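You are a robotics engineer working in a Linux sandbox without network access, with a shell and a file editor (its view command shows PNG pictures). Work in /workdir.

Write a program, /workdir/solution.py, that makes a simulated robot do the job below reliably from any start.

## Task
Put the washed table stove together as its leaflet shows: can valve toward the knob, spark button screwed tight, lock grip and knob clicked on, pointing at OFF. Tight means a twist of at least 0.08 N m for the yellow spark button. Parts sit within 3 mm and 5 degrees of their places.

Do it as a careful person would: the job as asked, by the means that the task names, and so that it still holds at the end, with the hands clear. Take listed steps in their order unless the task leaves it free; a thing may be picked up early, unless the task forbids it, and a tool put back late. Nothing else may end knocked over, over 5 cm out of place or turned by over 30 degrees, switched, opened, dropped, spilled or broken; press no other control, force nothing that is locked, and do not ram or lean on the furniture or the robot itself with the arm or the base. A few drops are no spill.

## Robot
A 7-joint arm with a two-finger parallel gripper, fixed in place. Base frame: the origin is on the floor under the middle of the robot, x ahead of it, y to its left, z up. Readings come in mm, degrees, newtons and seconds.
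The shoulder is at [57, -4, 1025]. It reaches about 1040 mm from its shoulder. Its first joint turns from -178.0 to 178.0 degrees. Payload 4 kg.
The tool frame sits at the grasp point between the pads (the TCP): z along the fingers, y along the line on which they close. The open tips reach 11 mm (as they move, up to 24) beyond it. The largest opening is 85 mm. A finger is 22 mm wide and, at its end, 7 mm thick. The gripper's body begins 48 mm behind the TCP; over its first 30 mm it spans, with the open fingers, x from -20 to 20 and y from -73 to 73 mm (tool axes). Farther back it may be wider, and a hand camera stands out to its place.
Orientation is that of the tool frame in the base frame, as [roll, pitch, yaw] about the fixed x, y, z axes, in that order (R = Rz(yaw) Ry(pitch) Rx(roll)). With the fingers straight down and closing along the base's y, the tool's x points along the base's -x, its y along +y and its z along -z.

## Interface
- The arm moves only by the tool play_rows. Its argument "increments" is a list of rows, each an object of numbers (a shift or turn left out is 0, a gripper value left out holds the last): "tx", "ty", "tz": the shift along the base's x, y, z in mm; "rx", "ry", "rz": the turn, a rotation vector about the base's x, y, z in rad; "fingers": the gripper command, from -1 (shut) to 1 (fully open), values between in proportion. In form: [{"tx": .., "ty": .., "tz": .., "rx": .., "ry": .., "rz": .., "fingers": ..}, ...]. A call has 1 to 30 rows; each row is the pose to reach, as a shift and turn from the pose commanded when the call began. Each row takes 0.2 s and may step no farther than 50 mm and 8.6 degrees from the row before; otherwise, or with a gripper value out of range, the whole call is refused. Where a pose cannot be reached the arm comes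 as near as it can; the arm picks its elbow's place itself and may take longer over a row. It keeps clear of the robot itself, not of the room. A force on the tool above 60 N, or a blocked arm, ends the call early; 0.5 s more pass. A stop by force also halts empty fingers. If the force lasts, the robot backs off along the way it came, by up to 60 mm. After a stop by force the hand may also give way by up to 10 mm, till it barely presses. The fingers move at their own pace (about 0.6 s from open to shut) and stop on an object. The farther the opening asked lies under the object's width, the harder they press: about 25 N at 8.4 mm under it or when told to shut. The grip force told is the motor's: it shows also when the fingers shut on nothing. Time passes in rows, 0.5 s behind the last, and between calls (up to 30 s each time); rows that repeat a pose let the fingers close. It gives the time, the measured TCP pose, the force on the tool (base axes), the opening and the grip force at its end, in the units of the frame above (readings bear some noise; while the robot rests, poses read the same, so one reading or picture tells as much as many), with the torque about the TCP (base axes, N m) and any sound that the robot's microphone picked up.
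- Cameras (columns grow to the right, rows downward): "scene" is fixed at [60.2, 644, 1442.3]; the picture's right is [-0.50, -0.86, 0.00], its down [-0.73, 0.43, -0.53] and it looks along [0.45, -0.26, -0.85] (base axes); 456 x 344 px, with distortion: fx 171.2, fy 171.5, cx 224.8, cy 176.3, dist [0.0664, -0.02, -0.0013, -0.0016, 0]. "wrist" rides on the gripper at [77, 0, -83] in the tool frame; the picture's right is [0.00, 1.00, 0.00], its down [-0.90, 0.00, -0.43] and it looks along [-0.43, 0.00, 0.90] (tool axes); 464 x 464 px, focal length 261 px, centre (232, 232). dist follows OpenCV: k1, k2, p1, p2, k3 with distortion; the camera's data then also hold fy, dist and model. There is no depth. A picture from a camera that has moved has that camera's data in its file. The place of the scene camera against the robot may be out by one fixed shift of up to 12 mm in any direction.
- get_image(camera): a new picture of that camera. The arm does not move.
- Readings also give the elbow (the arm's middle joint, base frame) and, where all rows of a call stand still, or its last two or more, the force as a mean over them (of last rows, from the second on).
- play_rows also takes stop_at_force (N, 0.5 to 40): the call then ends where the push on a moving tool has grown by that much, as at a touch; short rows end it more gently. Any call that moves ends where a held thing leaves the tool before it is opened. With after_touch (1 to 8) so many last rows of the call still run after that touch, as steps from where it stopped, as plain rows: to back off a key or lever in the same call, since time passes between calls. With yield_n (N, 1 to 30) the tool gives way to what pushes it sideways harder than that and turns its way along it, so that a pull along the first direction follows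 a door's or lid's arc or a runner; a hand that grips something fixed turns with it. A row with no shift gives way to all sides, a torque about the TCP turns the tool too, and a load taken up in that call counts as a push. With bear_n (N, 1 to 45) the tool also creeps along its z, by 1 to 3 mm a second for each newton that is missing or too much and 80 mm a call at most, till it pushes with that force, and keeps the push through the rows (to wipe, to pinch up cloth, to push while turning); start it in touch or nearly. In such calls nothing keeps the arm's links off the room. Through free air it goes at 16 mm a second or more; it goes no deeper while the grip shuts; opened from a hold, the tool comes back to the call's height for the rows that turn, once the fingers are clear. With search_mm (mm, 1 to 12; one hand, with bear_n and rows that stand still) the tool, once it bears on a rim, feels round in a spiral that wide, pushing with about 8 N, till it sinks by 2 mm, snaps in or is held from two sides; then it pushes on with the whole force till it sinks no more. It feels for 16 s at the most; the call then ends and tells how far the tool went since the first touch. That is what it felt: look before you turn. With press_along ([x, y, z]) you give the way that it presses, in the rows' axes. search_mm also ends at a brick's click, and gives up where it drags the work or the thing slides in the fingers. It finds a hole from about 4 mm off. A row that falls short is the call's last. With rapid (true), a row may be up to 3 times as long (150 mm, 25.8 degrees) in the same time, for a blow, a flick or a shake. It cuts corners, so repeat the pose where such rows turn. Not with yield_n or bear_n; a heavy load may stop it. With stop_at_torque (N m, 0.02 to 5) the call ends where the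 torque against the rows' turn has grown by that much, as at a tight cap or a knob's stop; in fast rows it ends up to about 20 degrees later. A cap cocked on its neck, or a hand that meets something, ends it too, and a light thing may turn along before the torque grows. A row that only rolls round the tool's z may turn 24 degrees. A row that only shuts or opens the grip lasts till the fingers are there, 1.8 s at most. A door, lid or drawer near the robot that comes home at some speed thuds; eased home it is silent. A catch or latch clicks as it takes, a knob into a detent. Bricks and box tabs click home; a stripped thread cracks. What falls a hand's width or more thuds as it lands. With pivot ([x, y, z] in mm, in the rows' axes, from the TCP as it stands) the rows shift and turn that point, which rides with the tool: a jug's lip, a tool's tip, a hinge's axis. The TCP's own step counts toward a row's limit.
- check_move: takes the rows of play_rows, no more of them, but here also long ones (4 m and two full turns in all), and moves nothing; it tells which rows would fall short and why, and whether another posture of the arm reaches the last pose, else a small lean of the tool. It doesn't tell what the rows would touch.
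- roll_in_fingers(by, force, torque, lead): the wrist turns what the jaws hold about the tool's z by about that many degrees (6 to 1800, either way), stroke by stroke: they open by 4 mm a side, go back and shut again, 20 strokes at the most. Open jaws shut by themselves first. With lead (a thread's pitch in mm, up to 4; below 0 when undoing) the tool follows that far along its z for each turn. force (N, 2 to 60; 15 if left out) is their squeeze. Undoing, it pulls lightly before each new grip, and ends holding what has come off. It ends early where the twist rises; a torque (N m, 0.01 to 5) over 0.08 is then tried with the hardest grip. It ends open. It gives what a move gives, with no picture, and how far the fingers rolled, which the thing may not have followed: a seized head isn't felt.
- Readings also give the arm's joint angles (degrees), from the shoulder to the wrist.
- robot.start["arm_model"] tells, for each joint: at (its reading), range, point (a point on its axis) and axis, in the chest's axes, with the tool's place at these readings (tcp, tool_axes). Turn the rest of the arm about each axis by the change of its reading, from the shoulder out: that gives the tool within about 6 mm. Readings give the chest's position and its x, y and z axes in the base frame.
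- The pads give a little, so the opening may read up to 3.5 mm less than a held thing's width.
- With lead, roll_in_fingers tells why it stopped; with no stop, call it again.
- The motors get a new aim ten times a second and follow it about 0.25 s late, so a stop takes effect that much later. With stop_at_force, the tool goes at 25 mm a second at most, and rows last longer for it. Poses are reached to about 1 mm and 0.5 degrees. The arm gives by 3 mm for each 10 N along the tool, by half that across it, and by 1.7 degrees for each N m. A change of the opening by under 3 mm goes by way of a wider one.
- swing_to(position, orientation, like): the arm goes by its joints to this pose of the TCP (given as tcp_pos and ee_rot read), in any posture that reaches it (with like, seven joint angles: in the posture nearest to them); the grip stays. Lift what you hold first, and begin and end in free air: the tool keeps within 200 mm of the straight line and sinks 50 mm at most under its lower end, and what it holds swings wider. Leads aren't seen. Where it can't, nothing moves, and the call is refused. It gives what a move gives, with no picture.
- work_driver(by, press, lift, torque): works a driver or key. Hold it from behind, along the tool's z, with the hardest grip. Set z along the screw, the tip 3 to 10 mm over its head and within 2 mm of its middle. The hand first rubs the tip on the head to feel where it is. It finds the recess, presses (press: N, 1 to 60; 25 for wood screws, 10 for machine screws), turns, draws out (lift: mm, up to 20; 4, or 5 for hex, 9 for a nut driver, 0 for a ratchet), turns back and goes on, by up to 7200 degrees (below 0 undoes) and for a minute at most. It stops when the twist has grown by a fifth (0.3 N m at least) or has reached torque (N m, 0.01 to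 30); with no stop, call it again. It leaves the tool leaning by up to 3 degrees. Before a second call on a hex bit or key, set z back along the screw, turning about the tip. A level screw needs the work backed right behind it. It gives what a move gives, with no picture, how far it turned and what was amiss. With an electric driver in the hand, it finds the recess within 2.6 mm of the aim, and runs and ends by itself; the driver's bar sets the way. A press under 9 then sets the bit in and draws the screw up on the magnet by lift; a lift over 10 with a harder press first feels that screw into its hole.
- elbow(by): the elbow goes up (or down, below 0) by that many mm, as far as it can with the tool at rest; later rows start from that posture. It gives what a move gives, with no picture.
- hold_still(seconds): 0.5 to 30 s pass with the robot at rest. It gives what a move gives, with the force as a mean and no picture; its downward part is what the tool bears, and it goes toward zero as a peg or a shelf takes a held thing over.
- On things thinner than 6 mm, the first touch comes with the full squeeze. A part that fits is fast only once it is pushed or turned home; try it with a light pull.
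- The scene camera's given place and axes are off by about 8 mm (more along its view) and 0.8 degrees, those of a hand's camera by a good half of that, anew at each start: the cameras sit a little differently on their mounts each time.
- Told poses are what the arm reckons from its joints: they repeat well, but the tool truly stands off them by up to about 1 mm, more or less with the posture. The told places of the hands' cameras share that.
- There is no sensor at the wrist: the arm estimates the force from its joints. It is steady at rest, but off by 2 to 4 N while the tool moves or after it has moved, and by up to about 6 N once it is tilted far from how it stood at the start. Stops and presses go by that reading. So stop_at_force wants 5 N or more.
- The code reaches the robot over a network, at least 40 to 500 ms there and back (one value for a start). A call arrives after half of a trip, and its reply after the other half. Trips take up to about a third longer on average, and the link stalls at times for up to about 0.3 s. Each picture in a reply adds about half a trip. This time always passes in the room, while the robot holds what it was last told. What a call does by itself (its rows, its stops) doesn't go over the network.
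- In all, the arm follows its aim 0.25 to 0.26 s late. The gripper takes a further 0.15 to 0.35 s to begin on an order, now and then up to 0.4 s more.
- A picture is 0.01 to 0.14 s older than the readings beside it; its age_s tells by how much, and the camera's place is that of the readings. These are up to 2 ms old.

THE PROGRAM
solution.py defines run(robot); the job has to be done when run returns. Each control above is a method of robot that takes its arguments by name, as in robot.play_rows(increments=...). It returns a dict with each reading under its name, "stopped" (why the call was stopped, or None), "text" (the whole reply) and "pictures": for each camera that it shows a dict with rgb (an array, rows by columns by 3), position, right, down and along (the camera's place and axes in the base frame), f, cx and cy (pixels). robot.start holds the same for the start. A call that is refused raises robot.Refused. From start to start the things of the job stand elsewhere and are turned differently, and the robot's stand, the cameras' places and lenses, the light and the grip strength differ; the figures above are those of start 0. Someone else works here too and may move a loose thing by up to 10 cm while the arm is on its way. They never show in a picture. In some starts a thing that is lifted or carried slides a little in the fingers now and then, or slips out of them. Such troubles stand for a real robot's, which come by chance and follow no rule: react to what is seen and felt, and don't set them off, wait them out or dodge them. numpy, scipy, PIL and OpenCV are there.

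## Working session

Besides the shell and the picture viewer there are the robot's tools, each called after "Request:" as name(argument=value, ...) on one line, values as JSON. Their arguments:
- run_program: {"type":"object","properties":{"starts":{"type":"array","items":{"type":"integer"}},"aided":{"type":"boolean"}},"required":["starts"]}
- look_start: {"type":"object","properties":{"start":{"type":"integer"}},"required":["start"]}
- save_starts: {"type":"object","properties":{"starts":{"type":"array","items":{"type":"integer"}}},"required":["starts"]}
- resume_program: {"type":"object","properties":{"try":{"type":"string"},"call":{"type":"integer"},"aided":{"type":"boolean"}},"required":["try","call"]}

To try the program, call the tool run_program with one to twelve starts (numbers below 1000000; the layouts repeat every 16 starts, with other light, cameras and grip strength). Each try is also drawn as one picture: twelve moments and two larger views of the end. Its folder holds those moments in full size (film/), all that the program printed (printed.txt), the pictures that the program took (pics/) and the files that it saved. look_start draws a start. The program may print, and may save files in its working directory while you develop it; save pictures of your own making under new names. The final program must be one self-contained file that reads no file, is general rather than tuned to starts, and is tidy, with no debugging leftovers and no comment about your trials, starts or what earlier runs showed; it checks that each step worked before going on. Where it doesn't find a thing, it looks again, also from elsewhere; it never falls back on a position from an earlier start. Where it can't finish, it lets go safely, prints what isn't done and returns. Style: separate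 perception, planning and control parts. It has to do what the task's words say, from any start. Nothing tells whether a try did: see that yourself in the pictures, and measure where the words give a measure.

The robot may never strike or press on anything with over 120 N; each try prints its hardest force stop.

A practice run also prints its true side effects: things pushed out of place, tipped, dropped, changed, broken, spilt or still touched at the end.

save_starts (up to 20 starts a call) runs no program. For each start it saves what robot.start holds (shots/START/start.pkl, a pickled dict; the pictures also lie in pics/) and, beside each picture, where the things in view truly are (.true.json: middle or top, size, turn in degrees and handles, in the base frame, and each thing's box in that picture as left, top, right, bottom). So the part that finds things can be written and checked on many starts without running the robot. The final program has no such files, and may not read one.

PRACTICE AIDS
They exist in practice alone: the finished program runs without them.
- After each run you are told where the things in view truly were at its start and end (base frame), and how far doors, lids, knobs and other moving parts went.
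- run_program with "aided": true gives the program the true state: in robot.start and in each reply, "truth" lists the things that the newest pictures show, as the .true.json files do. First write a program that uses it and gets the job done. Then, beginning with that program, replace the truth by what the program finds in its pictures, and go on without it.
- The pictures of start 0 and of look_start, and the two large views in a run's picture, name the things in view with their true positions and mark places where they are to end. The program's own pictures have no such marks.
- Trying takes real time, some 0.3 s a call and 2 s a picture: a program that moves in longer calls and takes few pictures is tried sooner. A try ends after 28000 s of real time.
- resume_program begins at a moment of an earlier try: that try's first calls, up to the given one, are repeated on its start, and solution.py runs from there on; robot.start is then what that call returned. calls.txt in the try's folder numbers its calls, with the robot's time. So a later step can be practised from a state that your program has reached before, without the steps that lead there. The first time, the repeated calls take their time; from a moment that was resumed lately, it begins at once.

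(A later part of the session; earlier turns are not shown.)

```bash
cd /workdir && sed -n 300,550p src/d_find.py
```

```text
def apart(shape, points, pose, things):
    """How far a shape, with these points on it, keeps from the things."""
    least, placed = 50.0, carry(pose, points)
    for thing in things:
        near = placed[np.linalg.norm(placed - thing.middle, axis=1) < thing.kind.radius + least]
        if len(near):
            least = min(least, thing.kind.shape.distance(carry(inverse(thing.pose), near)).min(),
                        shape.distance(carry(inverse(pose) @ thing.pose, thing.kind.shape.points)).min())
    return least


class Load:
    """A thing in the hand: its pose in the tool frame, followed from the picture taken as it was gripped."""
    CREEP, SLIDE = (0.1, 0.03, 0.1, 0.05, 0.2, 0.05, 0.4), (0.6, 0.3, 4, 0.5, 4, 0.5, 0.4)

    def __init__(self, thing, touch, view):
        self.thing, self.touch = thing, touch
        self.held = self.gripped = inverse(view.tool) @ thing.pose
        self.imprint = Trace(view, view.camera, thing.kind.shape, thing.pose, [], 3.5).imprint()
        self.half_width = np.abs(carry(self.held, thing.kind.corners)[:, 1]).max()

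    def fit(self, held, view, hiders, reach, spread, slide=0, swing=0):
        """Fits a slide (z is down) and a swing about the pads; returns how well the view bears it out, and the pose.

        The last number widens the thing: a bright background eats into its outline, which would pass for distance.
        """
        pivot = shift(*self.touch) @ turn(y=np.degrees(np.arctan2(-view.tool[2, 0], -view.tool[2, 2])))

        def moved(numbers):
            return pivot @ twist(numbers[:6]) @ inverse(pivot) @ held

        def shown(numbers):
            return view.tool @ np.diag([1, 1 + numbers[6] / self.half_width, 1, 1]) @ moved(numbers)

        numbers = fit_edges([(view, self.imprint, hiders)], lambda numbers: [(view.camera, shown(numbers))], spread, reach,
                            np.array([0, 0, slide, 0, swing, 0, 0], float))[0]
        trace = Trace(view, view.camera, self.imprint, shown(numbers), hiders, 3.5)
        offsets, strength = trace.peaks(np.zeros(len(trace.points)), 1.0)
        telling = 0.1 + trace.normals[:, 1] ** 2
        like = telling @ (strength * np.exp(-(offsets / 1.5) ** 2)) / (telling.sum() + 3)
        return like - 0.015 * np.hypot(min(numbers[2], numbers[2] / 8), numbers[4] / 2), moved(numbers)

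    def follow(self, view, hiders):
        like, held = max((self.fit(pose, view, hiders, 0, self.CREEP) for pose in (self.held, self.gripped)),
                         key=lambda fit: fit[0])
        starts = [(6, 0, 0), (25, 0, 0)] + [(4, slide, swing) for slide in (0, 4, 8) for swing in (-8, -4, 0, 4, 8)]
        far_like, far = max((self.fit(self.held, view, hiders, reach, self.SLIDE, slide, swing)
                             for reach, slide, swing in starts), key=lambda fit: fit[0])
        if far_like > max(like + 0.12, 0.3):
            self.held = far
        elif like > 0.25:
            self.held = held


class World:
    """Where the stove and the parts are, and what else stands on the table."""
    SLICE, SPAN = 45.0, 140.0

    def __init__(self, mount, case):
        self.mount, self.case, self.things = mount, Thing(CASE, case), []
        self.table, self.load, self.phantoms = case[2, 3], None, []
        self.corner, self.room, self.ground = np.eye(4), None, None

    def adopt(self, view):
        view.camera = view.told @ self.mount
        view.load = [(self.load.thing.kind.shape, view.tool @ self.load.held)] if self.load else []
        return view

    def all_but(self, *things):
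        things += (self.load.thing,) if self.load else ()
        return [thing for thing in [self.case] + self.things if thing not in things and not thing.lost]

    def riders(self, thing):
        return [other for other in self.things if other.seat] if thing is self.case else []

    def near(self, point, distance, *without):
        return [thing for thing in self.all_but(*without)
                if np.linalg.norm((thing.middle - point)[:2]) < thing.kind.radius + distance]

    def hiders(self, point, *without):
        return [(thing.kind.shape, thing.pose) for thing in self.near(point, 170, *without)]

    def on_table(self, x, y, yaw=0.0):
        return flat(x, y, self.table, yaw)

    def place(self, thing, pose):
        """Notes the new pose of a thing; what is fitted to the case goes with the case."""
        for rider in self.riders(thing):
            rider.pose = pose @ inverse(thing.pose) @ rider.pose
        thing.pose = pose

    def taken(self, kind, pose, *without):
        """Whether another thing is already where this one would be."""
        inner = carry(pose, kind.filling)
        return any((shape.distance(carry(inverse(place), inner)) < 1.0).mean() > 0.15
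                   for shape, place in self.hiders(carry(pose, kind.middle), *without))

    def candidates(self, kind, chart, rests, count, *without):
        """Places where the chart and its views bear out this kind of thing, as (merit, pose)."""
        found = sorted((pair for rest in rests for pair in chart.search(kind, rest, count)), key=lambda pair: -pair[0])
        for score, pose in found[:2 * count]:
            views = best_views(chart.views, carry(pose, kind.middle), 4)
            if score > 0.12 and views and not self.taken(kind, pose, *without):
                hiders = self.hiders(pose[:3, 3], *without)
                if kind is KNOB and tilt_of(pose) < 10:
                    pose = pointed(settle(kind, pose, views, hiders, 3)[0], views)
                pose, like = settle(kind, pose, views, hiders, 3)
                if like.strict > 0.42 and score * like.strict > kind.merit:
                    yield score * like.strict, pose

    def missing(self):
        return [kind for kind, count in LOOSE.items() if sum(thing.kind is kind for thing in self.things) < count]

    def take_stock(self, views):
        """Finds the things that are still missing, the clearest first."""
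        chart = Chart(views, self.case.pose @ shift(50, -50), 640, 360)
        found = [(merit, kind, pose) for kind in self.missing()
                 for merit, pose in self.candidates(kind, chart, kind.usual_rests, LOOSE[kind] + 3)]
        for _, kind, pose in sorted(found, key=lambda entry: -entry[0]):
            if kind in self.missing() and not self.taken(kind, pose):
                self.things.append(Thing(kind, pose))

    def shown(self, thing, view, step=(0, 0, 0)):
        """How many edge points of a thing the view should show, or would after this step of the hand."""
        back = shift(*np.negative(step))
        hiders = [(shape, back @ pose) for shape, pose in self.hiders(thing.middle, thing)] + view.load
        return len(Trace(view, view.camera, thing.kind.shape, back @ thing.pose, hiders, 1).points)

    def in_sight(self, thing, views):
        """Whether the views should show enough of a thing to tell if it is there."""
        enough = min(0.12 * len(thing.kind.shape.points), 100)
        return sum(self.shown(thing, view) for view in views) > enough * len(views)

    def refit(self, thing, views, reach=8, spread=(4, 4, 0, 0, 0, 4), trust=1.0):
        """Follows a thing that is about where it was; returns whether the views show it there."""
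        pose, like = settle(thing.kind, thing.pose, views, self.hiders(thing.middle, thing), reach, spread)
        if like.mild < 0.45 or misturned(thing.kind, pose, views):
            return False
        self.place(thing, blend(thing.pose, pose, trust))
        return True

    def sits(self, thing, seat, views):
        """Whether the views show a thing in its seat, rather than nowhere or askew."""
        hiders = self.hiders(seat[:3, 3], thing)
        snug, askew = (settle(thing.kind, seat, views, hiders, 6, spread) for spread in (SNUG, ASKEW))
        pose, like = askew if askew[1].edges > snug[1].edges + 0.1 else snug
        if like.mild < 0.45 or not thing.kind.fits(pose, seat) or misturned(thing.kind, pose, views):
            return False
        thing.pose = pose
        return True

    def recover_case(self, views):
        """Searches for the stove round where it was; returns whether it is found."""
        chart = Chart(views, self.on_table(*self.case.middle[:2]), 130 + CASE.radius, 130 + CASE.radius)
        found = list(self.candidates(CASE, chart, CASE.rests, 4, self.case, *self.riders(self.case)))
        if found:
            self.place(self.case, max(found, key=lambda pair: pair[0])[1])
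        return bool(found)

    def rested(self, kind, pose):
        """The pose laid exactly into a rest on the table that it is near, or None."""
        for rest in kind.rests:
            error, middle = pose @ inverse(rest), carry(rest, kind.middle)
            x, y, z = carry(pose, kind.middle)
            if tilt_of(error) < 3 + 200 / kind.radius and abs(z - self.table - middle[2]) < 3.5:
                return self.on_table(x, y, yaw_of(error)) @ shift(*-middle[:2]) @ rest
        return None

    def doubt(self, thing, pose):
        """How unlikely it is that a thing lies so: afloat, sunk into something, upside down, or where none was felt."""
        kind, middle = thing.kind, carry(pose, thing.kind.middle)
        height = carry(pose, kind.corners)[:, 2].min() - self.table
        afloat = min(height, apart(kind.shape, kind.skin, pose, self.all_but(thing)))
        return (np.clip(0.04 * (afloat - 2.5), 0, 0.3) + max(0, -0.07 * (height + 1.2)) + 0.04 * (tilt_of(pose) > 130)
                + self.taken(kind, pose, thing) + sum(0.1 * (np.linalg.norm(middle - at) < 15) for at in self.phantoms))

    def examine(self, thing, pose, views):
        """Fits a thing freely near a rough pose; returns how well the views bear it out, and its pose."""
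        kind, hiders = thing.kind, self.hiders(carry(pose, thing.kind.middle), thing)
        for reach in (6, 3):
            pose, like = settle(kind, pose, views, hiders, reach, (4, 4, 4) + (200 / kind.radius,) * 3)
        if kind.round and tilt_of(pose) > 1:
            pose = pose @ turn(z=np.degrees(np.arctan2(-pose[2, 1], -pose[2, 0])))
        if (rested := self.rested(kind, pose)) is not None:
            rested, rested_like = settle(kind, rested, views, hiders, 3)
            if rested_like.edges > like.edges - 0.06:
                return rested_like.strict + 0.06 - self.doubt(thing, rested), rested
        return like.strict - self.doubt(thing, pose), pose

    def recover(self, thing, views, point, seats):
        """Searches round a point for a thing that may lie in any way, or in a seat; returns whether it is found."""
        kind, near = thing.kind, self.near(point, self.SPAN + 60, thing)
        height = max([carry(other.pose, other.kind.corners)[:, 2].max() - self.table for other in near] + [0])
        volume = Volume(kind, views, [(other.kind.shape, other.pose) for other in near], np.r_[point[:2], self.table],
                        self.SPAN, min(height, 100) + kind.radius + 10)
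        step, tried, fits = np.degrees(2.4 * volume.cell / kind.radius), [], [(0.0, thing.pose)]
        for seat in seats:
            pose, like = settle(kind, seat, views, self.hiders(seat[:3, 3], thing), 3, SNUG)
            fits.append((like.strict + 0.08, pose))
        for least, most in ((0, 20), (20, 50)):
            found = sorted(map(volume.search, kind.attitudes(step, least, most)), key=lambda pair: -pair[0])
            fresh = (pose for score, pose in found[:300] if score > 0.8 * found[0][0]
                     and all(max(np.divide(kind.astray(pose, other), (8, 16))) > 1 for other in tried)
                     and not self.taken(kind, pose, thing))
            for pose in itertools.islice(fresh, 12):
                tried.append(pose)
                fits.append(self.examine(thing, pose, views))
            fits += [self.examine(thing, pose, views) for _, pose in heapq.nlargest(2, fits, key=lambda fit: fit[0])]
            like, pose = max(fits, key=lambda fit: fit[0])
            if like > 0.65:
                break
        if like > 0.42:
            thing.pose, thing.lost = pointed(pose, views) if kind is KNOB and tilt_of(pose) < 50 else pose, False
        return like > 0.42

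    def map_obstacles(self, views):
        """Marks, slice by slice above the table, what no view shows as bare table or as a known thing."""
        chart = Chart(views, self.case.pose @ shift(50, -50), 700, 450)
        bare = [view.bare() for view in views]
        known = [np.maximum(mask, cv2.dilate(np.float32(np.max([view.silhouette(thing.kind.shape, thing.pose)
                 for thing in self.all_but()], axis=0)), np.ones((15, 15)))) for view, mask in zip(views, bare)]

        def share(masks, height):
            level = int(height / chart.LAYER)
            weights = chart.weights(level)
            seen = sum(weights)
            return sum(chart.warp(view, mask, level, 1) * weight
                       for view, mask, weight in zip(views, masks, weights)) / (seen + 1e-6), seen > 0.2

        labels = ndimage.label(ndimage.binary_opening(share(known, 0)[0] > 0.5, iterations=3))[0]
        large = np.flatnonzero(np.bincount(labels.ravel())[1:] * chart.CELL ** 2 > 250 ** 2) + 1
        filled = np.zeros(labels.shape, np.uint8)
        if len(large):
            cv2.fillConvexPoly(filled, cv2.convexHull(np.argwhere(np.isin(labels, large))[:, ::-1].astype(np.int32)), 1)
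        filled, slices = filled > 0, []
        for height in self.SLICE * np.arange(1, 4):
            free, seen = share(known, height)
            filled = filled & (free < 0.25) & (seen | bool(slices))
            solid = ndimage.binary_opening(ndimage.binary_closing(filled, iterations=2), iterations=4)
            solid[0, 0] = True
            slices.append((ndimage.distance_transform_edt(~solid) - ndimage.distance_transform_edt(solid)) * chart.CELL)
        self.corner, self.room = chart.corner, np.array(slices)
        self.ground = ConvexHull(np.concatenate([carry(thing.pose, thing.kind.corners)[:, :2]
                                                 for thing in self.all_but()])).equations

    def room_for(self, points):
        """How far the points keep from the obstacles; below zero if they reach into one."""
        x, y, z = carry(inverse(self.corner), points).T
        index = np.array([z / self.SLICE - 1, y / Chart.CELL, x / Chart.CELL]).astype(int)
        index = np.clip(index, 0, np.array(self.room.shape)[:, None] - 1)
        return np.maximum(self.room[tuple(index)], z - 200).min()
```

```bash
cd /workdir && cat src/e_arm.py src/f_plan.py
```

```text
# ======================================================================================
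# Planning
# ======================================================================================

DOWN = turn(y=180)


def tool_pose(reading):
    pose = shift(*reading["tcp_pos"])
    pose[:3, :3] = Rotation.from_euler("xyz", reading["ee_rot"], degrees=True).as_matrix()
    return pose


class Arm:
    """The arm's kinematics with its elbow upright."""

    def __init__(self, start):
        model = start["arm_model"]
        points = np.array(model["point"]) @ np.array(start["chest axes"]) + start["chest position"]
        tcp = np.array(model["tcp"]) @ np.array(start["chest axes"]) + start["chest position"]
        self.shoulder = np.r_[points[0, :2], points[1, 2]]
        self.upper, self.fore = np.linalg.norm(points[3] - points[1]), np.linalg.norm(points[5] - points[3])
        self.hand = np.linalg.norm(tcp - points[5])
        self.longest, self.shortest = self.upper + self.fore - 7, 262.0
        self.camera = inverse(tool_pose(start)) @ View(start["pictures"]["wrist"], tool_pose(start), 85).told

    def wrist(self, tool):
        return tool[:3, 3] - self.hand * tool[:3, 2] - self.shoulder

    def joints(self, tool):
        wrist = self.wrist(tool)
        cosine = (wrist @ wrist - self.upper ** 2 - self.fore ** 2) / (2 * self.upper * self.fore)
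        elbow = np.arccos(np.clip(cosine, -1, 1))
        lift = np.arctan2(np.hypot(*wrist[:2]), wrist[2]) - np.arctan2(self.fore * np.sin(elbow),
                                                                       self.upper + self.fore * np.cos(elbow))
        base, lift, elbow = np.degrees([np.arctan2(wrist[1], wrist[0]), lift, elbow])
        rest = turn(y=-lift - elbow) @ turn(z=-base) @ tool @ turn(z=180)
        fifth, seventh = -np.degrees(np.arctan2([rest[1, 2], rest[2, 1]], [rest[0, 2], -rest[2, 0]]))
        return np.array([base, lift, 0.0, elbow, fifth, tilt_of(rest), seventh])

    @staticmethod
    def orientation(joints):
        return (turn(z=joints[0]) @ turn(y=joints[1] + joints[3]) @ turn(z=-joints[4]) @ turn(y=joints[5])
                @ turn(z=180 - joints[6]))

    def strain(self, tool):
        """How near to its limits the arm is in this pose: 0 at ease, infinite out of reach."""
        length = np.linalg.norm(self.wrist(tool))
        if not self.shortest - 0.5 <= length <= self.longest + 0.5:
            return np.inf
        joints = self.joints(tool)
        room = np.array([(self.longest - length) / 35, (length - self.shortest) / 30, (125 - abs(joints[4])) / 40,
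                         (joints[5] - 14) / 18, (113 - joints[5]) / 10, (168 - abs(joints[6])) / 30])
        return np.inf if room.min() < -0.03 else float((np.maximum(1 - room, 0) ** 2).sum())

    def within_reach(self, tool):
        """The pose, moved level toward or away from the shoulder as far as the arm's length demands."""
        wrist = self.wrist(tool)
        length = np.clip(np.linalg.norm(wrist), self.shortest + 2, self.longest - 2)
        level = np.sqrt(max(length ** 2 - wrist[2] ** 2, 1.0))
        return shift(*(unit(wrist[:2]) * level - wrist[:2])) @ tool

    def bearing(self, point):
        return np.degrees(np.arctan2(*(point[:2] - self.shoulder[:2])[::-1]))

    def viewpoint(self, target, distance, side=0, roll=0, lean=25):
        """An easy pose that aims the hand's camera at a point, leaning sideways, rolled and leaning out by so much."""
        def aimed(lean):
            tool = turn(z=self.bearing(target)) @ turn(x=side) @ turn(y=-lean) @ turn(z=180 + roll) @ DOWN
            camera = tool @ self.camera
            return self.within_reach(shift(*(target - distance * camera[:3, 2] - camera[:3, 3])) @ tool)

        leans = sorted(range(0, 51, 5), key=lambda other: abs(other - lean + 2))
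        return min(map(aimed, leans), key=lambda tool: round(self.strain(tool), 1))


def between(a, b, step=40.0, turn_step=7.5):
    """Poses on the straight way from a to b, without a."""
    count = max(1, int(np.ceil(max(gap(a, b) / step, angle_between(a, b) / turn_step))))
    return [blend(a, b, share) for share in np.arange(1, count + 1) / count]


def crossing(arm, start, goal, step):
    """Poses on the way from the start to the goal, with both, on which the wrist turns as its joints allow."""
    first, last = arm.joints(start), arm.joints(goal)
    count = int(max(gap(start, goal) / step, np.abs(last - first).max() / 7)) + 1
    return [shift(*(start[:3, 3] * (1 - k) + goal[:3, 3] * k)) @ arm.orientation(first * (1 - k) + last * k)
            for k in np.arange(count + 1) / count]


def through(corners, step=42.0):
    """Rows along straight ways from each pose to the next, that come to rest at the last."""
    return [pose for a, b in zip(corners, corners[1:]) if gap(a, b) + angle_between(a, b) > 0.05
            for pose in between(a, b, step, 8.2)] + corners[-1:]


Grip = namedtuple("Grip", "tool touch width wide loose cost")
Grip.__doc__ = """The tool and the middle of its touch in the part's frame, the part's width there, the openings for
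coming to the part and for leaving it, and how poor a grip it is."""
Seat = namedtuple("Seat", "host pose entry caught drops room lean cost", defaults=((0,), 4.0, 66.0, 0.0))
Seat.__doc__ = """A part's pose in the frame of the thing that bears it, how far it sinks into that place, the height
under which it is caught in it, the heights from which it may be let go where the fingers cannot follow it, the most
room that they can have there, and how far they may lean."""
Plan = namedtuple("Plan", "cost thing grip seat drop")
UP = np.array([0.0, 0.0, 1.0])


def pinches(point, headings, tilts, width, cost=0.0, wide=None, corner=0.0):
    """Grips whose finger tips reach a point of the part. At heading 0 they close along the part's y.

    A tilted tip brings its lower corner to the point, if that is to lie so far off the tip's middle.
    """
    for heading, flip, tilt in itertools.product(headings, (0, 180), tilts):
        tips = flat(*point, heading + flip) @ DOWN @ turn(y=tilt) @ shift(x=corner * np.clip(tilt / 20, -1, 1))
        yield Grip(tips @ shift(z=-tip_reach(width)), np.add(point, (0, 0, 5)), width, wide or min(width + 18, 85),
                   min(width + 5, 85), cost + (tilt / 40) ** 2)


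def clasps(touch, headings, width, lean=(0, 0, 0), cost=0.8):
    """Grips from all round on a point of the part, for when it has fallen over; the pads' ends or corners hold it."""
    for heading, flip, tilt in itertools.product(headings, (0, 180), range(-180, 180, 10)):
        frame = shift(*touch) @ turn(*lean) @ turn(z=heading + flip) @ DOWN @ turn(y=tilt)
        for aside, depth, poor in ((0, 10, 0.0), (0, 4.5, 0.3), (-7, 4, 0.7), (7, 4, 0.7)):
            yield Grip(frame @ shift(aside, 0, depth - tip_reach(width)), np.array(touch), width, min(width + 18, 85),
                       width + 5, cost + poor)


def spread_of(most, step=5):
    return range(-most, most + 1, step)


def upright_grips(kind):
    all_round = range(0, 180, 15)
    if kind is PAN:
        yield from pinches((0, 0, PAN_FLOOR + 1.2), all_round, spread_of(45), 79, corner=8)
    elif kind is HEAD:
        yield from pinches((0, 0, 19), range(0, 180, 10), spread_of(65), 53.5)
    elif kind is CAP:
        yield from pinches((0, 0, 7.5), all_round, spread_of(35), 51.5, corner=8)
    elif kind is RING:
        for heading in range(0, 360, 15):
            for height, cost in ((15, 0.0), (18, 0.6)):
                point = carry(turn(z=heading), (0, 42, height))
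                yield from pinches(point, [heading], [*spread_of(30), -50, -40, 40, 50], 2.6, cost, wide=22)
    elif kind is SUPPORT:
        yield from pinches((11, 0, 28), [0], spread_of(50), 11.5)
    elif kind is CRADLE:
        for side, (height, cost) in itertools.product((-1, 1), ((8, 0.0), (12, 0.5))):
            yield from pinches((side * 28, 0, height), [0], spread_of(30), 76, cost)
            for end in (-32, 32):
                yield from pinches((side * 28, end, height), [0], spread_of(30), 12, cost + 0.5)
    elif kind is CAN:
        for heading, lean, height in itertools.product(range(0, 360, 15), range(50, 131, 5), (70, 80)):
            for flip in (0, 180):
                tips = flat(0, 0, height, heading) @ DOWN @ turn(y=lean) @ turn(z=flip) @ shift(z=7)
                yield Grip(tips @ shift(z=-tip_reach(65)), np.array([0, 0, height]), 65, 85, 70, 0.03 * (height - 70))
    elif kind is COVER:
        yield from pinches((0, 0, 31), [90], spread_of(50), 12, corner=10)
        yield from pinches((0, 0, 32), [0], spread_of(50), 50, 0.7, corner=6)
    elif kind is BATTERY:
        yield from pinches((0, 0, 40), all_round, spread_of(40), 14, corner=6)
    elif kind is BUTTON:
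        yield from pinches((0, 0, 14), all_round, [0], 27.6)
    elif kind is LOCK:
        yield from pinches((0, 0, 8), all_round, spread_of(30), 19.6, corner=6)
    elif kind is KNOB:
        yield from pinches((0, 0, 4), all_round, spread_of(30), 34, corner=6)


WAISTS = {HEAD: (27, 53.5), CAP: (10, 51.5), BATTERY: (41, 14), BUTTON: (14, 27.6), LOCK: (13, 19.6), KNOB: (8, 34)}


@functools.lru_cache(maxsize=None)
def grips_for(kind, fallen):
    grips = list(upright_grips(kind))
    if fallen and kind in WAISTS:
        grips += clasps((0, 0, WAISTS[kind][0]), range(0, 180, 30), WAISTS[kind][1])
    elif fallen and kind is SUPPORT:
        grips += [*clasps((12, 0, 27), [0], 11.5), *clasps((12, 0, 17), [90], 33.5),
                  *clasps((9, 0, 24), [0], 47.7, (90, 0, 0)), *clasps((0, 0, 40), [90], 57.5, cost=1.5)]
    return grips


def seats_for(kind, world, spins=24):
    """The free places that the leaflet has for this kind of part, in all the turns that are as good as each other."""
    def host(wanted):
        return next(thing for thing in world.things if thing.kind is wanted)

    case, any_way = world.case, [turn(z=360 * k / spins) for k in range(spins)]
    if kind is PAN:
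        return [Seat(case, flat(*BURNER_AT, DECK, yaw), 16, 3.5) for yaw in (0, 90, 180, 270)]
    if kind is HEAD:
        return [Seat(case, shift(*BURNER_AT, DECK) @ way, 16, 8) for way in any_way]
    if kind is CAP:
        return [Seat(host(HEAD), shift(z=28) @ way, 6, 3.2, room=0.5) for way in any_way]
    if kind is RING:
        return [Seat(host(PAN), shift(z=PAN_FLOOR) @ way, 6, 3.2, (0, 2, 4), 0.5) for way in any_way]
    if kind is SUPPORT:
        seats = [Seat(host(PAN), turn(z=yaw) @ shift(67.0, 0, PAN_FLOOR), 12, 6) for yaw in (45, 135, 225, 315)]
        return [seat for seat in seats if not any(thing.seat and gap(thing.pose, seated(seat)) < 10 for thing in world.things)]
    if kind is CRADLE:
        return [Seat(case, flat(*BAY_AT, BAY_FLOOR, yaw), 55, 15, (0, 4, 8, 12)) for yaw in (0, 180)]
    if kind is CAN:
        lying_in_bay = shift(*BAY_AT, 45.1) @ turn(x=90) @ shift(z=-64.8)
        return [Seat(case, lying_in_bay @ way, 52, 10, (0, 4, 7, 10), 1.0) for way in any_way]
    if kind is COVER:
        return [Seat(case, flat(*BAY_AT, LEDGE, yaw), 26, 5) for yaw in (0, 180)]
    if kind is BATTERY:
        return [Seat(case, shift(*TUBE_AT, 30.5) @ way, 38, 15, (0, 2, 4, 8, 12), 2.0) for way in any_way]
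    if kind is BUTTON:
        return [Seat(case, shift(*TUBE_AT, 58.5) @ way, 23, 9, lean=8) for way in any_way]
    if kind is LOCK:
        return [Seat(case, shift(*LOCK_AT, 58.5) @ way, 12, 2, lean=31) for way in any_way]
    return [Seat(case, flat(*KNOB_AT, 58.5, -90), 12, 2, lean=31)]


def seated(seat, drop=0.0):
    """The pose of a part in its seat, or so far above it."""
    return shift(z=drop) @ (seat.host.pose @ seat.pose if seat.host else seat.pose)


class Planner:
    """Chooses grips and ways that the arm can reach and that keep clear of everything on the table."""

    def __init__(self, arm, world):
        self.arm, self.world, self.failed = arm, world, []

    @staticmethod
    def clearance(tool, opening, things):
        return apart(*hand_bulk(round(opening)), tool, things)

    @staticmethod
    def risk(clearance, least, ample):
        return np.inf if clearance < least else 3 * max(0.0, (ample - clearance) / (ample - least)) ** 2

    def strain(self, tool, rise):
        return max(self.arm.strain(tool), self.arm.strain(shift(z=rise) @ tool))

    def way_out(self, tool, opening, things):
        """How the open hand best leaves a pose, straight up or else back along its fingers, and its room on that way."""
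        def room(way):
            return min(self.clearance(shift(*(way * far)) @ tool, opening, things) for far in (8, 18, 32))

        upward = room(UP)
        backward = room(-tool[:3, 2]) if upward < 1.0 else -np.inf
        return (-tool[:3, 2], backward) if backward > upward + 0.5 else (UP, upward)

    def table_risk(self, tool, grip):
        height = carry(tool, hand_bulk(round(grip.width))[1])[:, 2].min() - self.world.table
        room = self.world.room_for(carry(tool, hand_bulk(round(grip.wide))[1]))
        return np.inf if height < 1.0 else 0.15 * max(0.0, 15 - room)

    def pick_risk(self, thing, grip):
        tool, world = thing.pose @ grip.tool, self.world
        risk = self.table_risk(tool, grip) + sum(gap(tool, other) < 15 and angle_between(tool, other) < 25
                                                 for other in self.failed)
        if risk < np.inf:
            risk += self.risk(self.clearance(tool, grip.wide, [thing]), 0.2, 1.0)
        if risk < np.inf:
            risk += self.risk(self.clearance(tool, grip.wide, world.all_but(thing)), 0.5, 8.0)
        return risk if risk == np.inf or self.way_out(tool, grip.wide, world.all_but())[1] > 0 else np.inf

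    def place_risk(self, thing, plan):
        pose, grip, others = seated(plan.seat, plan.drop), plan.grip, self.world.all_but(thing)
        tool, least = pose @ grip.tool, min(0.0, plan.seat.room - 1.5)
        risk = self.table_risk(tool, grip)
        if risk < np.inf:
            risk += self.risk(min(self.clearance(tool, opening, others) for opening in (grip.width, grip.loose)),
                              least, plan.seat.room)
        return risk if risk == np.inf or self.way_out(tool, grip.loose, others + [Thing(thing.kind, pose)])[1] > least else np.inf

    def choose(self, thing, seats, most=9.0, held=None):
        """The cheapest way to grip a thing, unless it is held, and bring it to a seat; or None. Dear checks come last."""
        def reachable(plan):
            yield plan._replace(cost=plan.cost + self.strain(thing.pose @ plan.grip.tool, 50))

        def picked(plan):
            risk = self.pick_risk(thing, plan.grip)
            yield plan._replace(cost=plan.cost + risk)
            if risk > 1.0:
                narrow = plan.grip._replace(wide=min(plan.grip.width + 8, 85))
                yield plan._replace(cost=plan.cost + 1.0 + self.pick_risk(thing, narrow), grip=narrow)

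        def reached(plan):
            tools = goals @ plan.grip.tool
            for k in np.flatnonzero(-tools[:, 2, 2] > steepness):
                seat, key = seats[k], (plan.grip.width, *np.rint(tools[k, :3] * [20, 20, 20, 0.5] + 0.123).ravel())
                if key not in tried:
                    tried.add(key)
                    cost = plan.cost + seat.cost + self.strain(tools[k], seat.entry + 20)
                    yield from (plan._replace(cost=cost + 0.08 * drop, seat=seat, drop=drop) for drop in seat.drops)

        def placed(plan):
            yield plan._replace(cost=plan.cost + self.place_risk(thing, plan))

        if not seats:
            return None
        goals, steepness = np.array([seated(seat) for seat in seats]), np.cos(np.radians([seat.lean for seat in seats]))
        stages, order, tried = (reachable, picked, reached, placed), itertools.count(), set()
        grips = [held] if held else [grip for grip in grips_for(thing.kind, tilt_of(thing.pose) > 1)
                                     if thing.pose[2] @ grip.tool[:, 2] < -0.3
                                     and (-goals[:, 2] @ grip.tool[:, 2] > steepness).any()]
        heap = sorted((grip.cost, next(order), 2 if held else 0, Plan(grip.cost, thing, grip, None, 0)) for grip in grips)
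        while heap:
            _, _, stage, plan = heapq.heappop(heap)
            if stage == len(stages):
                return plan
            for better in stages[stage](plan):
                if better.cost < most:
                    heapq.heappush(heap, (better.cost, next(order), stage + 1, better))
        return None

    def spare_spots(self, thing):
        """A few free places on the table, well apart, those first where the arm is most at ease."""
        world, spots, chosen = self.world, [], []
        for x, y in itertools.product(range(-300, 451, 30), range(-275, 51, 25)):
            spot = world.on_table(*carry(world.case.pose, (x, y, 0))[:2])
            around = np.concatenate([carry(spot, circle(share * thing.kind.radius, z, 16)) for share, z in ((1, 8), (0.5, 1))])
            room = min(other.kind.shape.distance(carry(inverse(other.pose), around)).min() for other in world.all_but(thing))
            on_ground = (world.ground @ [*spot[:2, 3], 1]).max() < -0.5 * thing.kind.radius
            if on_ground and min(room, world.room_for(around)) > 8:
                far = abs(np.linalg.norm(spot[:2, 3] - self.arm.shoulder[:2]) - 500)
                spots.append((far / 100 + self.risk(room, 0, 90), len(spots), spot))
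        for _, _, spot in sorted(spots):
            if all(gap(spot, other) > 90 for other in chosen):
                chosen.append(spot)
        return chosen[:3]

    def homeward(self, thing):
        """The place where a thing first stood, as a list of one seat if it is still free."""
        free = thing.home is not None and apart(thing.kind.shape, thing.kind.skin, thing.home, self.world.all_but(thing)) > 3
        return [Seat(None, thing.home, 0, np.inf)] if free else []

    @staticmethod
    def layings(kind, pose, cost):
        """The seats on the table that leave a thing as at this pose, for all that can be seen."""
        spins = range(0, 360, 15) if kind.round and tilt_of(pose) > 1 else [0]
        return [Seat(None, pose @ turn(z=spin), 0, np.inf, cost=cost) for spin in spins]

    def stages(self, thing, seats, spot):
        """The ways to lay a thing on a spot from which new grips bring it to a seat, each with their cost."""
        kind, pose, stages = thing.kind, thing.pose, []
        for rest in kind.rests:
            if tilt_of(rest) > min(tilt_of(pose) + 20, 120):
                continue
            goals, onward = seats + [stage for stage in stages if tilt_of(stage.pose) < tilt_of(rest) - 30], {}
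            for yaw in range(0, 360, 30):
                thing.pose, alike = spot @ turn(z=yaw) @ rest, yaw if tilt_of(rest) > 1 else yaw % (kind.period or 1)
                if alike not in onward:
                    onward[alike] = self.choose(thing, goals, 6.0 if tilt_of(rest) < 1 else 11.0)
                if onward[alike]:
                    stages += self.layings(kind, thing.pose, onward[alike].cost + 2.5)
        thing.pose = pose
        return stages

    def detour(self, thing, seats):
        """The cheapest way to lay a thing on the table so that new grips can bring it to a seat, or None."""
        plans = (self.choose(thing, self.stages(thing, seats, spot), 20.0) for spot in self.spare_spots(thing))
        return next(filter(None, plans), None) or self.choose(thing, [home._replace(cost=8.0) for home in self.homeward(thing)
                                                                      if gap(home.pose, thing.pose) > 5], 20.0)

    def aside(self, thing, held=None):
        """The cheapest way to get a thing to a free place on the table, or None."""
        seats = [seat for spot in self.spare_spots(thing) if held or gap(spot, thing.pose) > 80
                 for rest in thing.kind.rests for yaw in range(0, 360, 30)
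                 for seat in self.layings(thing.kind, spot @ turn(z=yaw) @ rest, 1 + tilt_of(rest) / 20)]
        return self.choose(thing, seats + self.homeward(thing) * bool(held), 20.0, held)

    def next_move(self, kind):
        """The best plan that brings a part of this kind to its seat or nearer to it, or that makes room; else None."""
        world, seats = self.world, seats_for(kind, self.world)
        loose = [thing for thing in world.all_but(world.case) if not thing.seat and thing.kind is not STAND]
        things = [thing for thing in loose if thing.kind is kind]
        things = [thing for thing in things if thing.middle[2] > world.table + 50] or things
        if kind is SUPPORT:
            seats = [max(seats, key=lambda seat: np.linalg.norm(seated(seat)[:3, 3] - self.arm.shoulder))]
        plans = [self.choose(thing, seats) for thing in things if kind is not KNOB or tilt_of(thing.pose) < 50]
        if min((plan.cost for plan in plans if plan), default=np.inf) > 3.0:
            plans += [self.detour(thing, seats) for thing in things]
        best = min(filter(None, plans), key=lambda plan: plan.cost, default=None)
        for thing in things * (not best):
            others = sorted((other for other in world.near(thing.middle, thing.kind.radius + 60, thing) if other in loose),
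                            key=lambda other: np.linalg.norm(other.middle - thing.middle) - other.kind.radius)
            best = best or next(filter(None, map(self.aside, others)), None)
        return best

    def bulk(self, opening):
        """Points on the hand and its load, in the tool frame."""
        points, load = hand_bulk(round(opening))[1], self.world.load
        return np.r_[points, carry(load.held, load.thing.kind.skin)] if load else points

    def lift(self, tool, opening):
        """By how much the tool has to rise to be clear: with a load of what is near, else of all there is."""
        world, points = self.world, carry(tool, self.bulk(opening))
        lift = world.table + 25 - points[:, 2].min()
        for thing in world.all_but():
            corners = carry(thing.pose, thing.kind.corners)
            low = points[points[:, 2] < corners[:, 2].max() + 15]
            if world.load and len(low):
                outline = ConvexHull(corners[:, :2]).equations
                low = low[(low[:, :2] @ outline[:, :2].T + outline[:, 2]).max(axis=1) < 35]
            if len(low):
                lift = max(lift, corners[:, 2].max() + 15 - low[:, 2].min())
        return max(lift, 0.0)

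    def above(self, tool, opening):
        return self.arm.within_reach(shift(z=self.lift(tool, opening)) @ tool)

    def route(self, start, goal, opening):
        """Rows from the start to the goal that pass over the things and the obstacles on the way."""
        step = 27.0 if self.world.load else 42.0
        level = crossing(self.arm, start, goal, step - 4)
        places = np.array([pose[:2, 3] for pose in level])
        apart, lifts = np.linalg.norm(places[:, None] - places, axis=2), np.zeros(len(level))
        for _ in range(10):
            poses = [self.arm.within_reach(shift(z=lift) @ pose) for lift, pose in zip(lifts, level)]
            short = np.array([max(self.lift(pose, opening), 25 * (self.world.room_for(carry(pose, self.bulk(opening))) < 8))
                              for pose in poses])
            if short.max() < 2:
                break
            lifts = (lifts + short - 0.6 * np.maximum(apart - 15, 0)).max(axis=1)
        return through([start] + poses + [goal], step + 6)
```

```bash
cd /workdir && cat src/g_hand.py src/y_pack.txt src/z_debug.py mk.py
```

```text
# ======================================================================================
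# Control
# ======================================================================================

class Trouble(Exception):
    """A step did not go as planned."""


class Failure(Exception):
    """The job cannot be finished."""


class Hand:
    """Moves the tool through poses and keeps the newest readings."""

    def __init__(self, robot):
        self.robot, self.reading, self.sounds = robot, robot.start, []
        self.held_width, self.camera, self.bias = None, None, np.eye(4)

    @property
    def pose(self):
        return self.bias @ tool_pose(self.reading)

    @property
    def opening(self):
        return self.reading["width"]

    @property
    def force(self):
        return np.array(self.reading["wrist_force"], float)

    def call(self, control, **arguments):
        """Uses a control of the robot; returns why the robot stopped, or None."""
        try:
            self.reading = getattr(self.robot, control)(**arguments)
        except self.robot.Refused as refusal:
            raise Trouble(f"the robot refused: {refusal}") from refusal
        self.sounds += str(self.reading.get("heard", "")).replace(",", " ").split()
        if self.held_width and ("left the tool" in str(self.reading["stopped"]) or self.opening < self.held_width / 2):
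            self.held_width = None
            raise Trouble("it slipped out of the fingers")
        return self.reading["stopped"]

    def play(self, poses, opening=None, **options):
        """Plays the poses as rows; returns why the robot stopped, or None."""
        origin = self.pose
        for first in range(0, len(poses), 30):
            rows = []
            for pose in poses[first:first + 30]:
                change = np.r_[pose[:3, 3] - origin[:3, 3], np.radians(rotation_vector(pose @ inverse(origin)))]
                rows.append(dict(zip(("tx", "ty", "tz", "rx", "ry", "rz"), change.tolist())))
                if opening is not None:
                    rows[-1]["fingers"] = float(np.clip(opening / 42.5 - 1, -1, 1))
            stopped = self.call("play_rows", increments=rows, **options)
            origin = poses[first + len(rows) - 1]
            if "left the tool" in str(stopped):
                nearest = min(range(first, first + len(rows)), key=lambda k: gap(poses[k], self.pose))
                return self.play(between(self.pose, poses[nearest]) + poses[nearest + 1:], opening, **options)
            if stopped or (first + 30 < len(poses) and gap(self.pose, origin) > 8):
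                return stopped or "a row fell short"
        return None

    def follow(self, poses, opening=None):
        """Plays poses through free air."""
        stopped = self.play(poses, opening)
        if stopped:
            raise Trouble(stopped)

    def move(self, goal, step=25.0):
        self.follow(between(self.pose, goal, step) + [goal])

    def feel(self, goal, step, way=UP):
        """Sinks slowly to the goal from this way, or to a touch; returns why the robot stopped, or None."""
        start = shift(*(way * (self.pose[2, 3] - goal[2, 3]) / way[2])) @ goal
        return self.play(between(start, goal, step), stop_at_force=8.0)

    def open(self, opening):
        self.held_width = None
        self.play([self.pose] * 3, opening)

    def grip(self, width):
        """Shuts the fingers; returns whether they hold something of about this width."""
        self.play([self.pose] * 3, 0)
        self.held_width = self.opening if max(width - 5, 1.0) < self.opening < width + 5 else None
        return self.held_width is not None

    def swing(self, goal, joints):
        angles = Rotation.from_matrix(goal[:3, :3]).as_euler("xyz", degrees=True)
        return self.call("swing_to", position=goal[:3, 3].tolist(), orientation=angles.tolist(), like=joints.tolist())

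    def view(self, camera="wrist"):
        view = View(self.robot.get_image(camera=camera)["pictures"][camera], self.pose, self.opening)
        if camera == "wrist" and self.camera is not None:
            view.tool = view.told @ inverse(self.camera)
        return view
import pickle, io, zlib, base64, time, traceback, resource
KEY={'pan':PAN,'burner head':HEAD,'burner cap':CAP,'wind ring':RING,'pot support':SUPPORT,'cradle':CRADLE,'gas can':CAN,'can cover':COVER,'battery':BATTERY,'spark':BUTTON,'lock grip':LOCK,'gas knob':KNOB,'stove case':CASE,'drying':STAND}
KINDS={k.name:k for k in KEY.values()}
def twist_of(p): return np.r_[p[:3,3],rotation_vector(p)]
def pack(obj,**outer):
    names={id(v):k for k,v in globals().items() if isinstance(v,Kind) or k in('Thing','World','Load','Job','Hand','Arm','Planner','Seat','Grip','Plan','Shape')}
    names={i:k for i,k in names.items() if k[0].isupper()}; names.update({id(v):k for k,v in outer.items() if v is not None})
    class P(pickle.Pickler):
        def persistent_id(s,o): return names.get(id(o))
    f=io.BytesIO(); P(f).dump(obj); return zlib.compress(f.getvalue())
def unpack(b,**outer):
    class U(pickle.Unpickler):
        def persistent_load(s,k): return outer[k] if k in outer else globals().get(k)
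    return U(io.BytesIO(zlib.decompress(b))).load()
np.set_printoptions(precision=1, suppress=True, linewidth=220)
RESUME=None
DROPS=0.0
LIMIT=1300
LOG=dict(calls=0,shots=[],truth=None,job=None,tag='',states={},skip=[],t0=time.time(),drop=None,dropped=Counter())
_print=print
LOGF=open('log.txt','w')
def print(*a,**k):
    if 'file' in k: return
    s=' '.join(map(str,a)); LOGF.write(s+'\n'); LOGF.flush()
    if s[:1] in 'abcdefghijklmnopqrstuvwxyz' or s[:4] in('Givi','Not ','The ','FAIL','EXC ','FORC'): _print(f"#{LOG['calls']}",s[:110])
def r1(x): return np.round(np.array(x,float),1).tolist()
def r2(x): return np.round(np.array(x,float),2).tolist()
def wrapm(cls,name):
    def deco(f):
        old=getattr(cls,name); setattr(cls,name,lambda self,*a,**k: f(old,self,*a,**k))
    return deco
class Spy:
    def __init__(s,robot): s.r=robot; s.start=robot.start; s.Refused=robot.Refused
    def __getattr__(s,name):
        def f(**a):
            if LOG['calls']>LIMIT or time.time()-LOG['t0']>4200: raise RuntimeError('limit')
            try: d=getattr(s.r,name)(**a)
            except s.r.Refused as e: print(' REFUSED',name,str(e)[:300]); raise
            LOG['calls']+=1
            if name=='get_image': LOG['truth']=d.get('truth'); return d
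            extra={k:v for k,v in d.items() if k not in('t','tcp_pos','ee_rot','wrist_force','moment','width','finger_force','joint angles','elbow',"joints allow a turn about the tool's z of",'stopped','text','pictures','truth','chest position','chest axes','mean force')}
            print(f" #{LOG['calls']} {name[:5]}{len(a.get('increments',[])) or ''} t={d['t']:.0f} z={d['tcp_pos'][2]:.1f} F={np.array(d['wrist_force'])} w={d['width']}/{d['finger_force']} q3={d['joint angles'][2]:.0f}",(d['stopped'] or '')[:70],{k:str(v)[:200] for k,v in extra.items() if k[:7]!='stopped'} or '')
            return d
        return f
@wrapm(Hand,'view')
def _(old,self,camera='wrist'):
    v=old(self,camera); w=LOG['job'].world
    LOG['shots'].append(dict(call=LOG['calls'],camera=camera,tag=LOG['tag'],truth=LOG['truth'],tool=v.tool,told=v.told,opening=self.opening,world=w and pack(w,room=w.room)))
    print(f" #{LOG['calls']} pic"); return v
def truth_of(kind,mid):
    c=[t for t in LOG['truth'] or [] for k,K in KEY.items() if k in t['name'] and K is kind]
    return min(c,key=lambda t:np.linalg.norm(mid-t['centre'])) if c else None
def err(kind,pose):
    c=carry(pose,kind.corners); mid=carry(pose,kind.middle); t=truth_of(kind,mid)
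    return f"err {r1(mid-t['centre'])} tilt {tilt_of(pose):.1f}/{t['tilt']}" if t else f"tilt {tilt_of(pose):.1f}"
GOT=[]; _settle=settle
def settle(*a,**k):
    r=_settle(*a,**k); GOT.append(r); del GOT[:-400]; return r
@wrapm(World,'refit')
def _(old,self,thing,views,*a,**k):
    p=thing.pose; r=old(self,thing,views,*a,**k)
    print('   refit' if r else '   REFIT',thing.kind.name,r,r2(GOT[-1][1]),r1(twist_of(inverse(p)@GOT[-1][0])),err(thing.kind,thing.pose)); return r
@wrapm(World,'sits')
def _(old,self,thing,seat,views):
    r=old(self,thing,seat,views)
    print('   sits' if r else '   SITS',thing.kind.name,r,*[f"{r2(l)} {r1(thing.kind.astray(p,seat))}" for p,l in GOT[-2:]],err(thing.kind,seat)); return r
EX=[]
@wrapm(World,'examine')
def _(old,self,*a):
    r=old(self,*a); EX.append(r); return r
@wrapm(World,'recover')
def _(old,self,thing,views,point,seats):
    EX.clear(); GOT.clear(); t=time.process_time(); r=old(self,thing,views,point,seats)
    print('   RECOVER',thing.kind.name,r,f'{time.process_time()-t:.0f}s','seats',[round(l.strict,2) for p,l in GOT[:len(seats)]],[(round(float(l),2),int(tilt_of(p))) for l,p in sorted(EX,key=lambda e:-e[0])[:6]],'at',r1(carry(inverse(self.case.pose),thing.middle)),err(thing.kind,thing.pose)); return r
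@wrapm(World,'recover_case')
def _(old,self,views):
    p=self.case.pose; r=old(self,views); print('   RECOVER case',r,r1(twist_of(inverse(p)@self.case.pose)),err(CASE,self.case.pose)); return r
FIT=[]
@wrapm(Load,'fit')
def _(old,self,*a):
    r=old(self,*a); FIT.append(r); return r
@wrapm(Load,'follow')
def _(old,self,view,hiders):
    FIT.clear(); h=self.held; old(self,view,hiders); k=self.thing.kind; plan=LOG['job'].plan; pose=view.tool@self.held
    far=self.held is not FIT[0][1] and self.held is not h
    print('   SLID' if far else '   held',f'n={len(self.imprint.points)} {FIT[0][0]:.2f}/{max(f[0] for f in FIT[1:]):.2f}',r1(carry(self.held,k.middle)-carry(h,k.middle)),f'{angle_between(h,self.held):.1f}deg','over seat',r1(carry(pose,k.middle)-carry(seated(plan.seat),k.middle)),err(k,pose))
@wrapm(Planner,'next_move')
def _(old,self,kind):
    t=time.process_time(); p=old(self,kind); t=time.process_time()-t
    if p:
        a,b=p.thing.pose@p.grip.tool,seated(p.seat,p.drop)@p.grip.tool
        print(f"PLAN #{LOG['calls']} {p.thing.kind.name} {t:.0f}s cost {p.cost:.1f} grip {p.grip.cost:.1f} w{p.grip.width}/{p.grip.wide} lean {180-tilt_of(a):.0f}>{180-tilt_of(b):.0f} tilt {tilt_of(p.thing.pose):.0f}>{tilt_of(seated(p.seat)):.0f} drop {p.drop}",'' if p.seat.host else 'TO TABLE',r1(carry(inverse(self.world.case.pose),p.thing.middle)))
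        LOG['drop']=None
        if RNG.random()<DROPS*0.3**LOG['dropped'][kind]: LOG['drop']=RNG.choice(['start','mid','end'])
    else: print(f"PLAN #{LOG['calls']} {kind.name} {t:.0f}s NONE")
    return p
@wrapm(Hand,'follow')
def _(old,self,poses,opening=None):
    if LOG['drop'] and self.held_width and LOG['job'].world.load and (LOG['drop']=='start' or LOG.get('travel')):
        n=len(poses) if LOG['drop']!='mid' else max(1,int(len(poses)*RNG.random())); old(self,poses[:n],opening)
        p=self.pose; self.play(between(p,p@turn(y=RNG.uniform(-14,14)))); print('FORCED DROP',LOG['tag'],LOG['drop']); LOG['drop']=None; LOG['dropped'][LOG['job'].plan.thing.kind]+=1
        self.open(min(85,self.opening+8)); self.play([self.pose]*3,0)
        if self.opening>1.5: self.open(85)
        raise Trouble('it slipped out of the fingers')
    return old(self,poses,opening)
@wrapm(Job,'travel')
def _(old,self,*a):
    LOG['travel']=True
    try: return old(self,*a)
    finally: LOG['travel']=False
@wrapm(Job,'due')
def _(old,self): return [k for k in old(self) if k not in LOG['skip']]
@wrapm(Job,'attempt')
def _(old,self,kind):
    LOG['tag']=kind.name; LOG['states'][LOG['calls']]=pack(self,robot=self.hand.robot,room=self.world.room,reading=self.hand.reading); return old(self,kind)
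for name in ('review','seek','let_go','find_stove_again'):
    @wrapm(Job,name)
    def _(old,self,*a,name=name): print(f"  {name.upper()} #{LOG['calls']}"); return old(self,*a)
@wrapm(Job,'insert')
def _(old,self,plan,hops):
    c=LOG['calls']; r=old(self,plan,hops); print('  insert' if r and LOG['calls']-c<4 else '  INSERT',plan.thing.kind.name,r,LOG['calls']-c,'calls'); return r
def run(robot):
    global RNG
    RNG=np.random.default_rng(int(abs(sum(robot.start['tcp_pos']))*10)+int(np.asarray(robot.start['pictures']['wrist']['rgb']).sum()) if robot.start.get('pictures') else 1)
    spy=Spy(robot)
    try:
        if RESUME:
            LOG['calls'],room,b=pickle.loads(zlib.decompress(base64.b64decode(RESUME)))
            job=LOG['job']=unpack(b,robot=spy,room=room.astype(float),reading=robot.start)
        else:
            job=LOG['job']=Job(spy); job.survey(); w=job.world
            print('MOUNT',twist_of(w.mount),'case',twist_of(w.case.pose),'bias',r2(job.hand.bias[:3,3]),'lost',[t.kind.name for t in w.things if t.lost])
        while job.due():
            try: job.assemble()
            except Failure as e:
                print('FAILED',e); LOG['skip'].append(job.due()[0])
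                if job.plan: job.let_go(); job.plan=None
                if len(LOG['skip'])>1 or LOG['skip'][0] in(PAN,HEAD): break
    except Exception:
        print(traceback.format_exc().replace('\n','\n  ')); print('EXC ',LOG['tag'],traceback.format_exc().strip().split('\n')[-1][:200])
    print('end: cpu',round(time.process_time()),'wall',round(time.time()-LOG['t0']),'rss',resource.getrusage(resource.RUSAGE_SELF).ru_maxrss//1024)
    w=LOG['job'].world
    pickle.dump(dict(shots=LOG['shots'],states=LOG['states'],last=w and pack(w,room=w.room),room=w and w.room is not None and np.clip(w.room,-100,100).astype(np.int8)),open('shots.pkl','wb'))
# mk.py final | mk.py dev [drops=0.3] [resume=RUN:CALL] : builds solution.py
import sys,glob,pickle,base64,zlib
a=sys.argv[1:]; o=dict(x.split('=') for x in a[1:])
s=''.join(open(f).read() for f in sorted(glob.glob('/workdir/src/[a-x]_*.py')))
if a[0]!='final':
    d=open('/workdir/src/z_debug.py').read().replace('DROPS=0.0','DROPS='+o.get('drops','0.0'))
    if 'resume' in o:
        run,call=o['resume'].split(':'); D=pickle.load(open(glob.glob(f'/workdir/runs/{run}*')[0]+'/shots.pkl','rb'))
        c=max(k for k in D['states'] if k<=int(call)); print('resume at call',c)
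        d=d.replace('RESUME=None','RESUME='+repr(base64.b64encode(zlib.compress(pickle.dumps((c,D['room'],D['states'][c]))))))
    s+='\n\n# development only\n'+open('/workdir/src/y_pack.txt').read()+d
compile(s,'solution.py','exec'); open('/workdir/solution.py','w').write(s); print(s.count('\n'),'lines')
```

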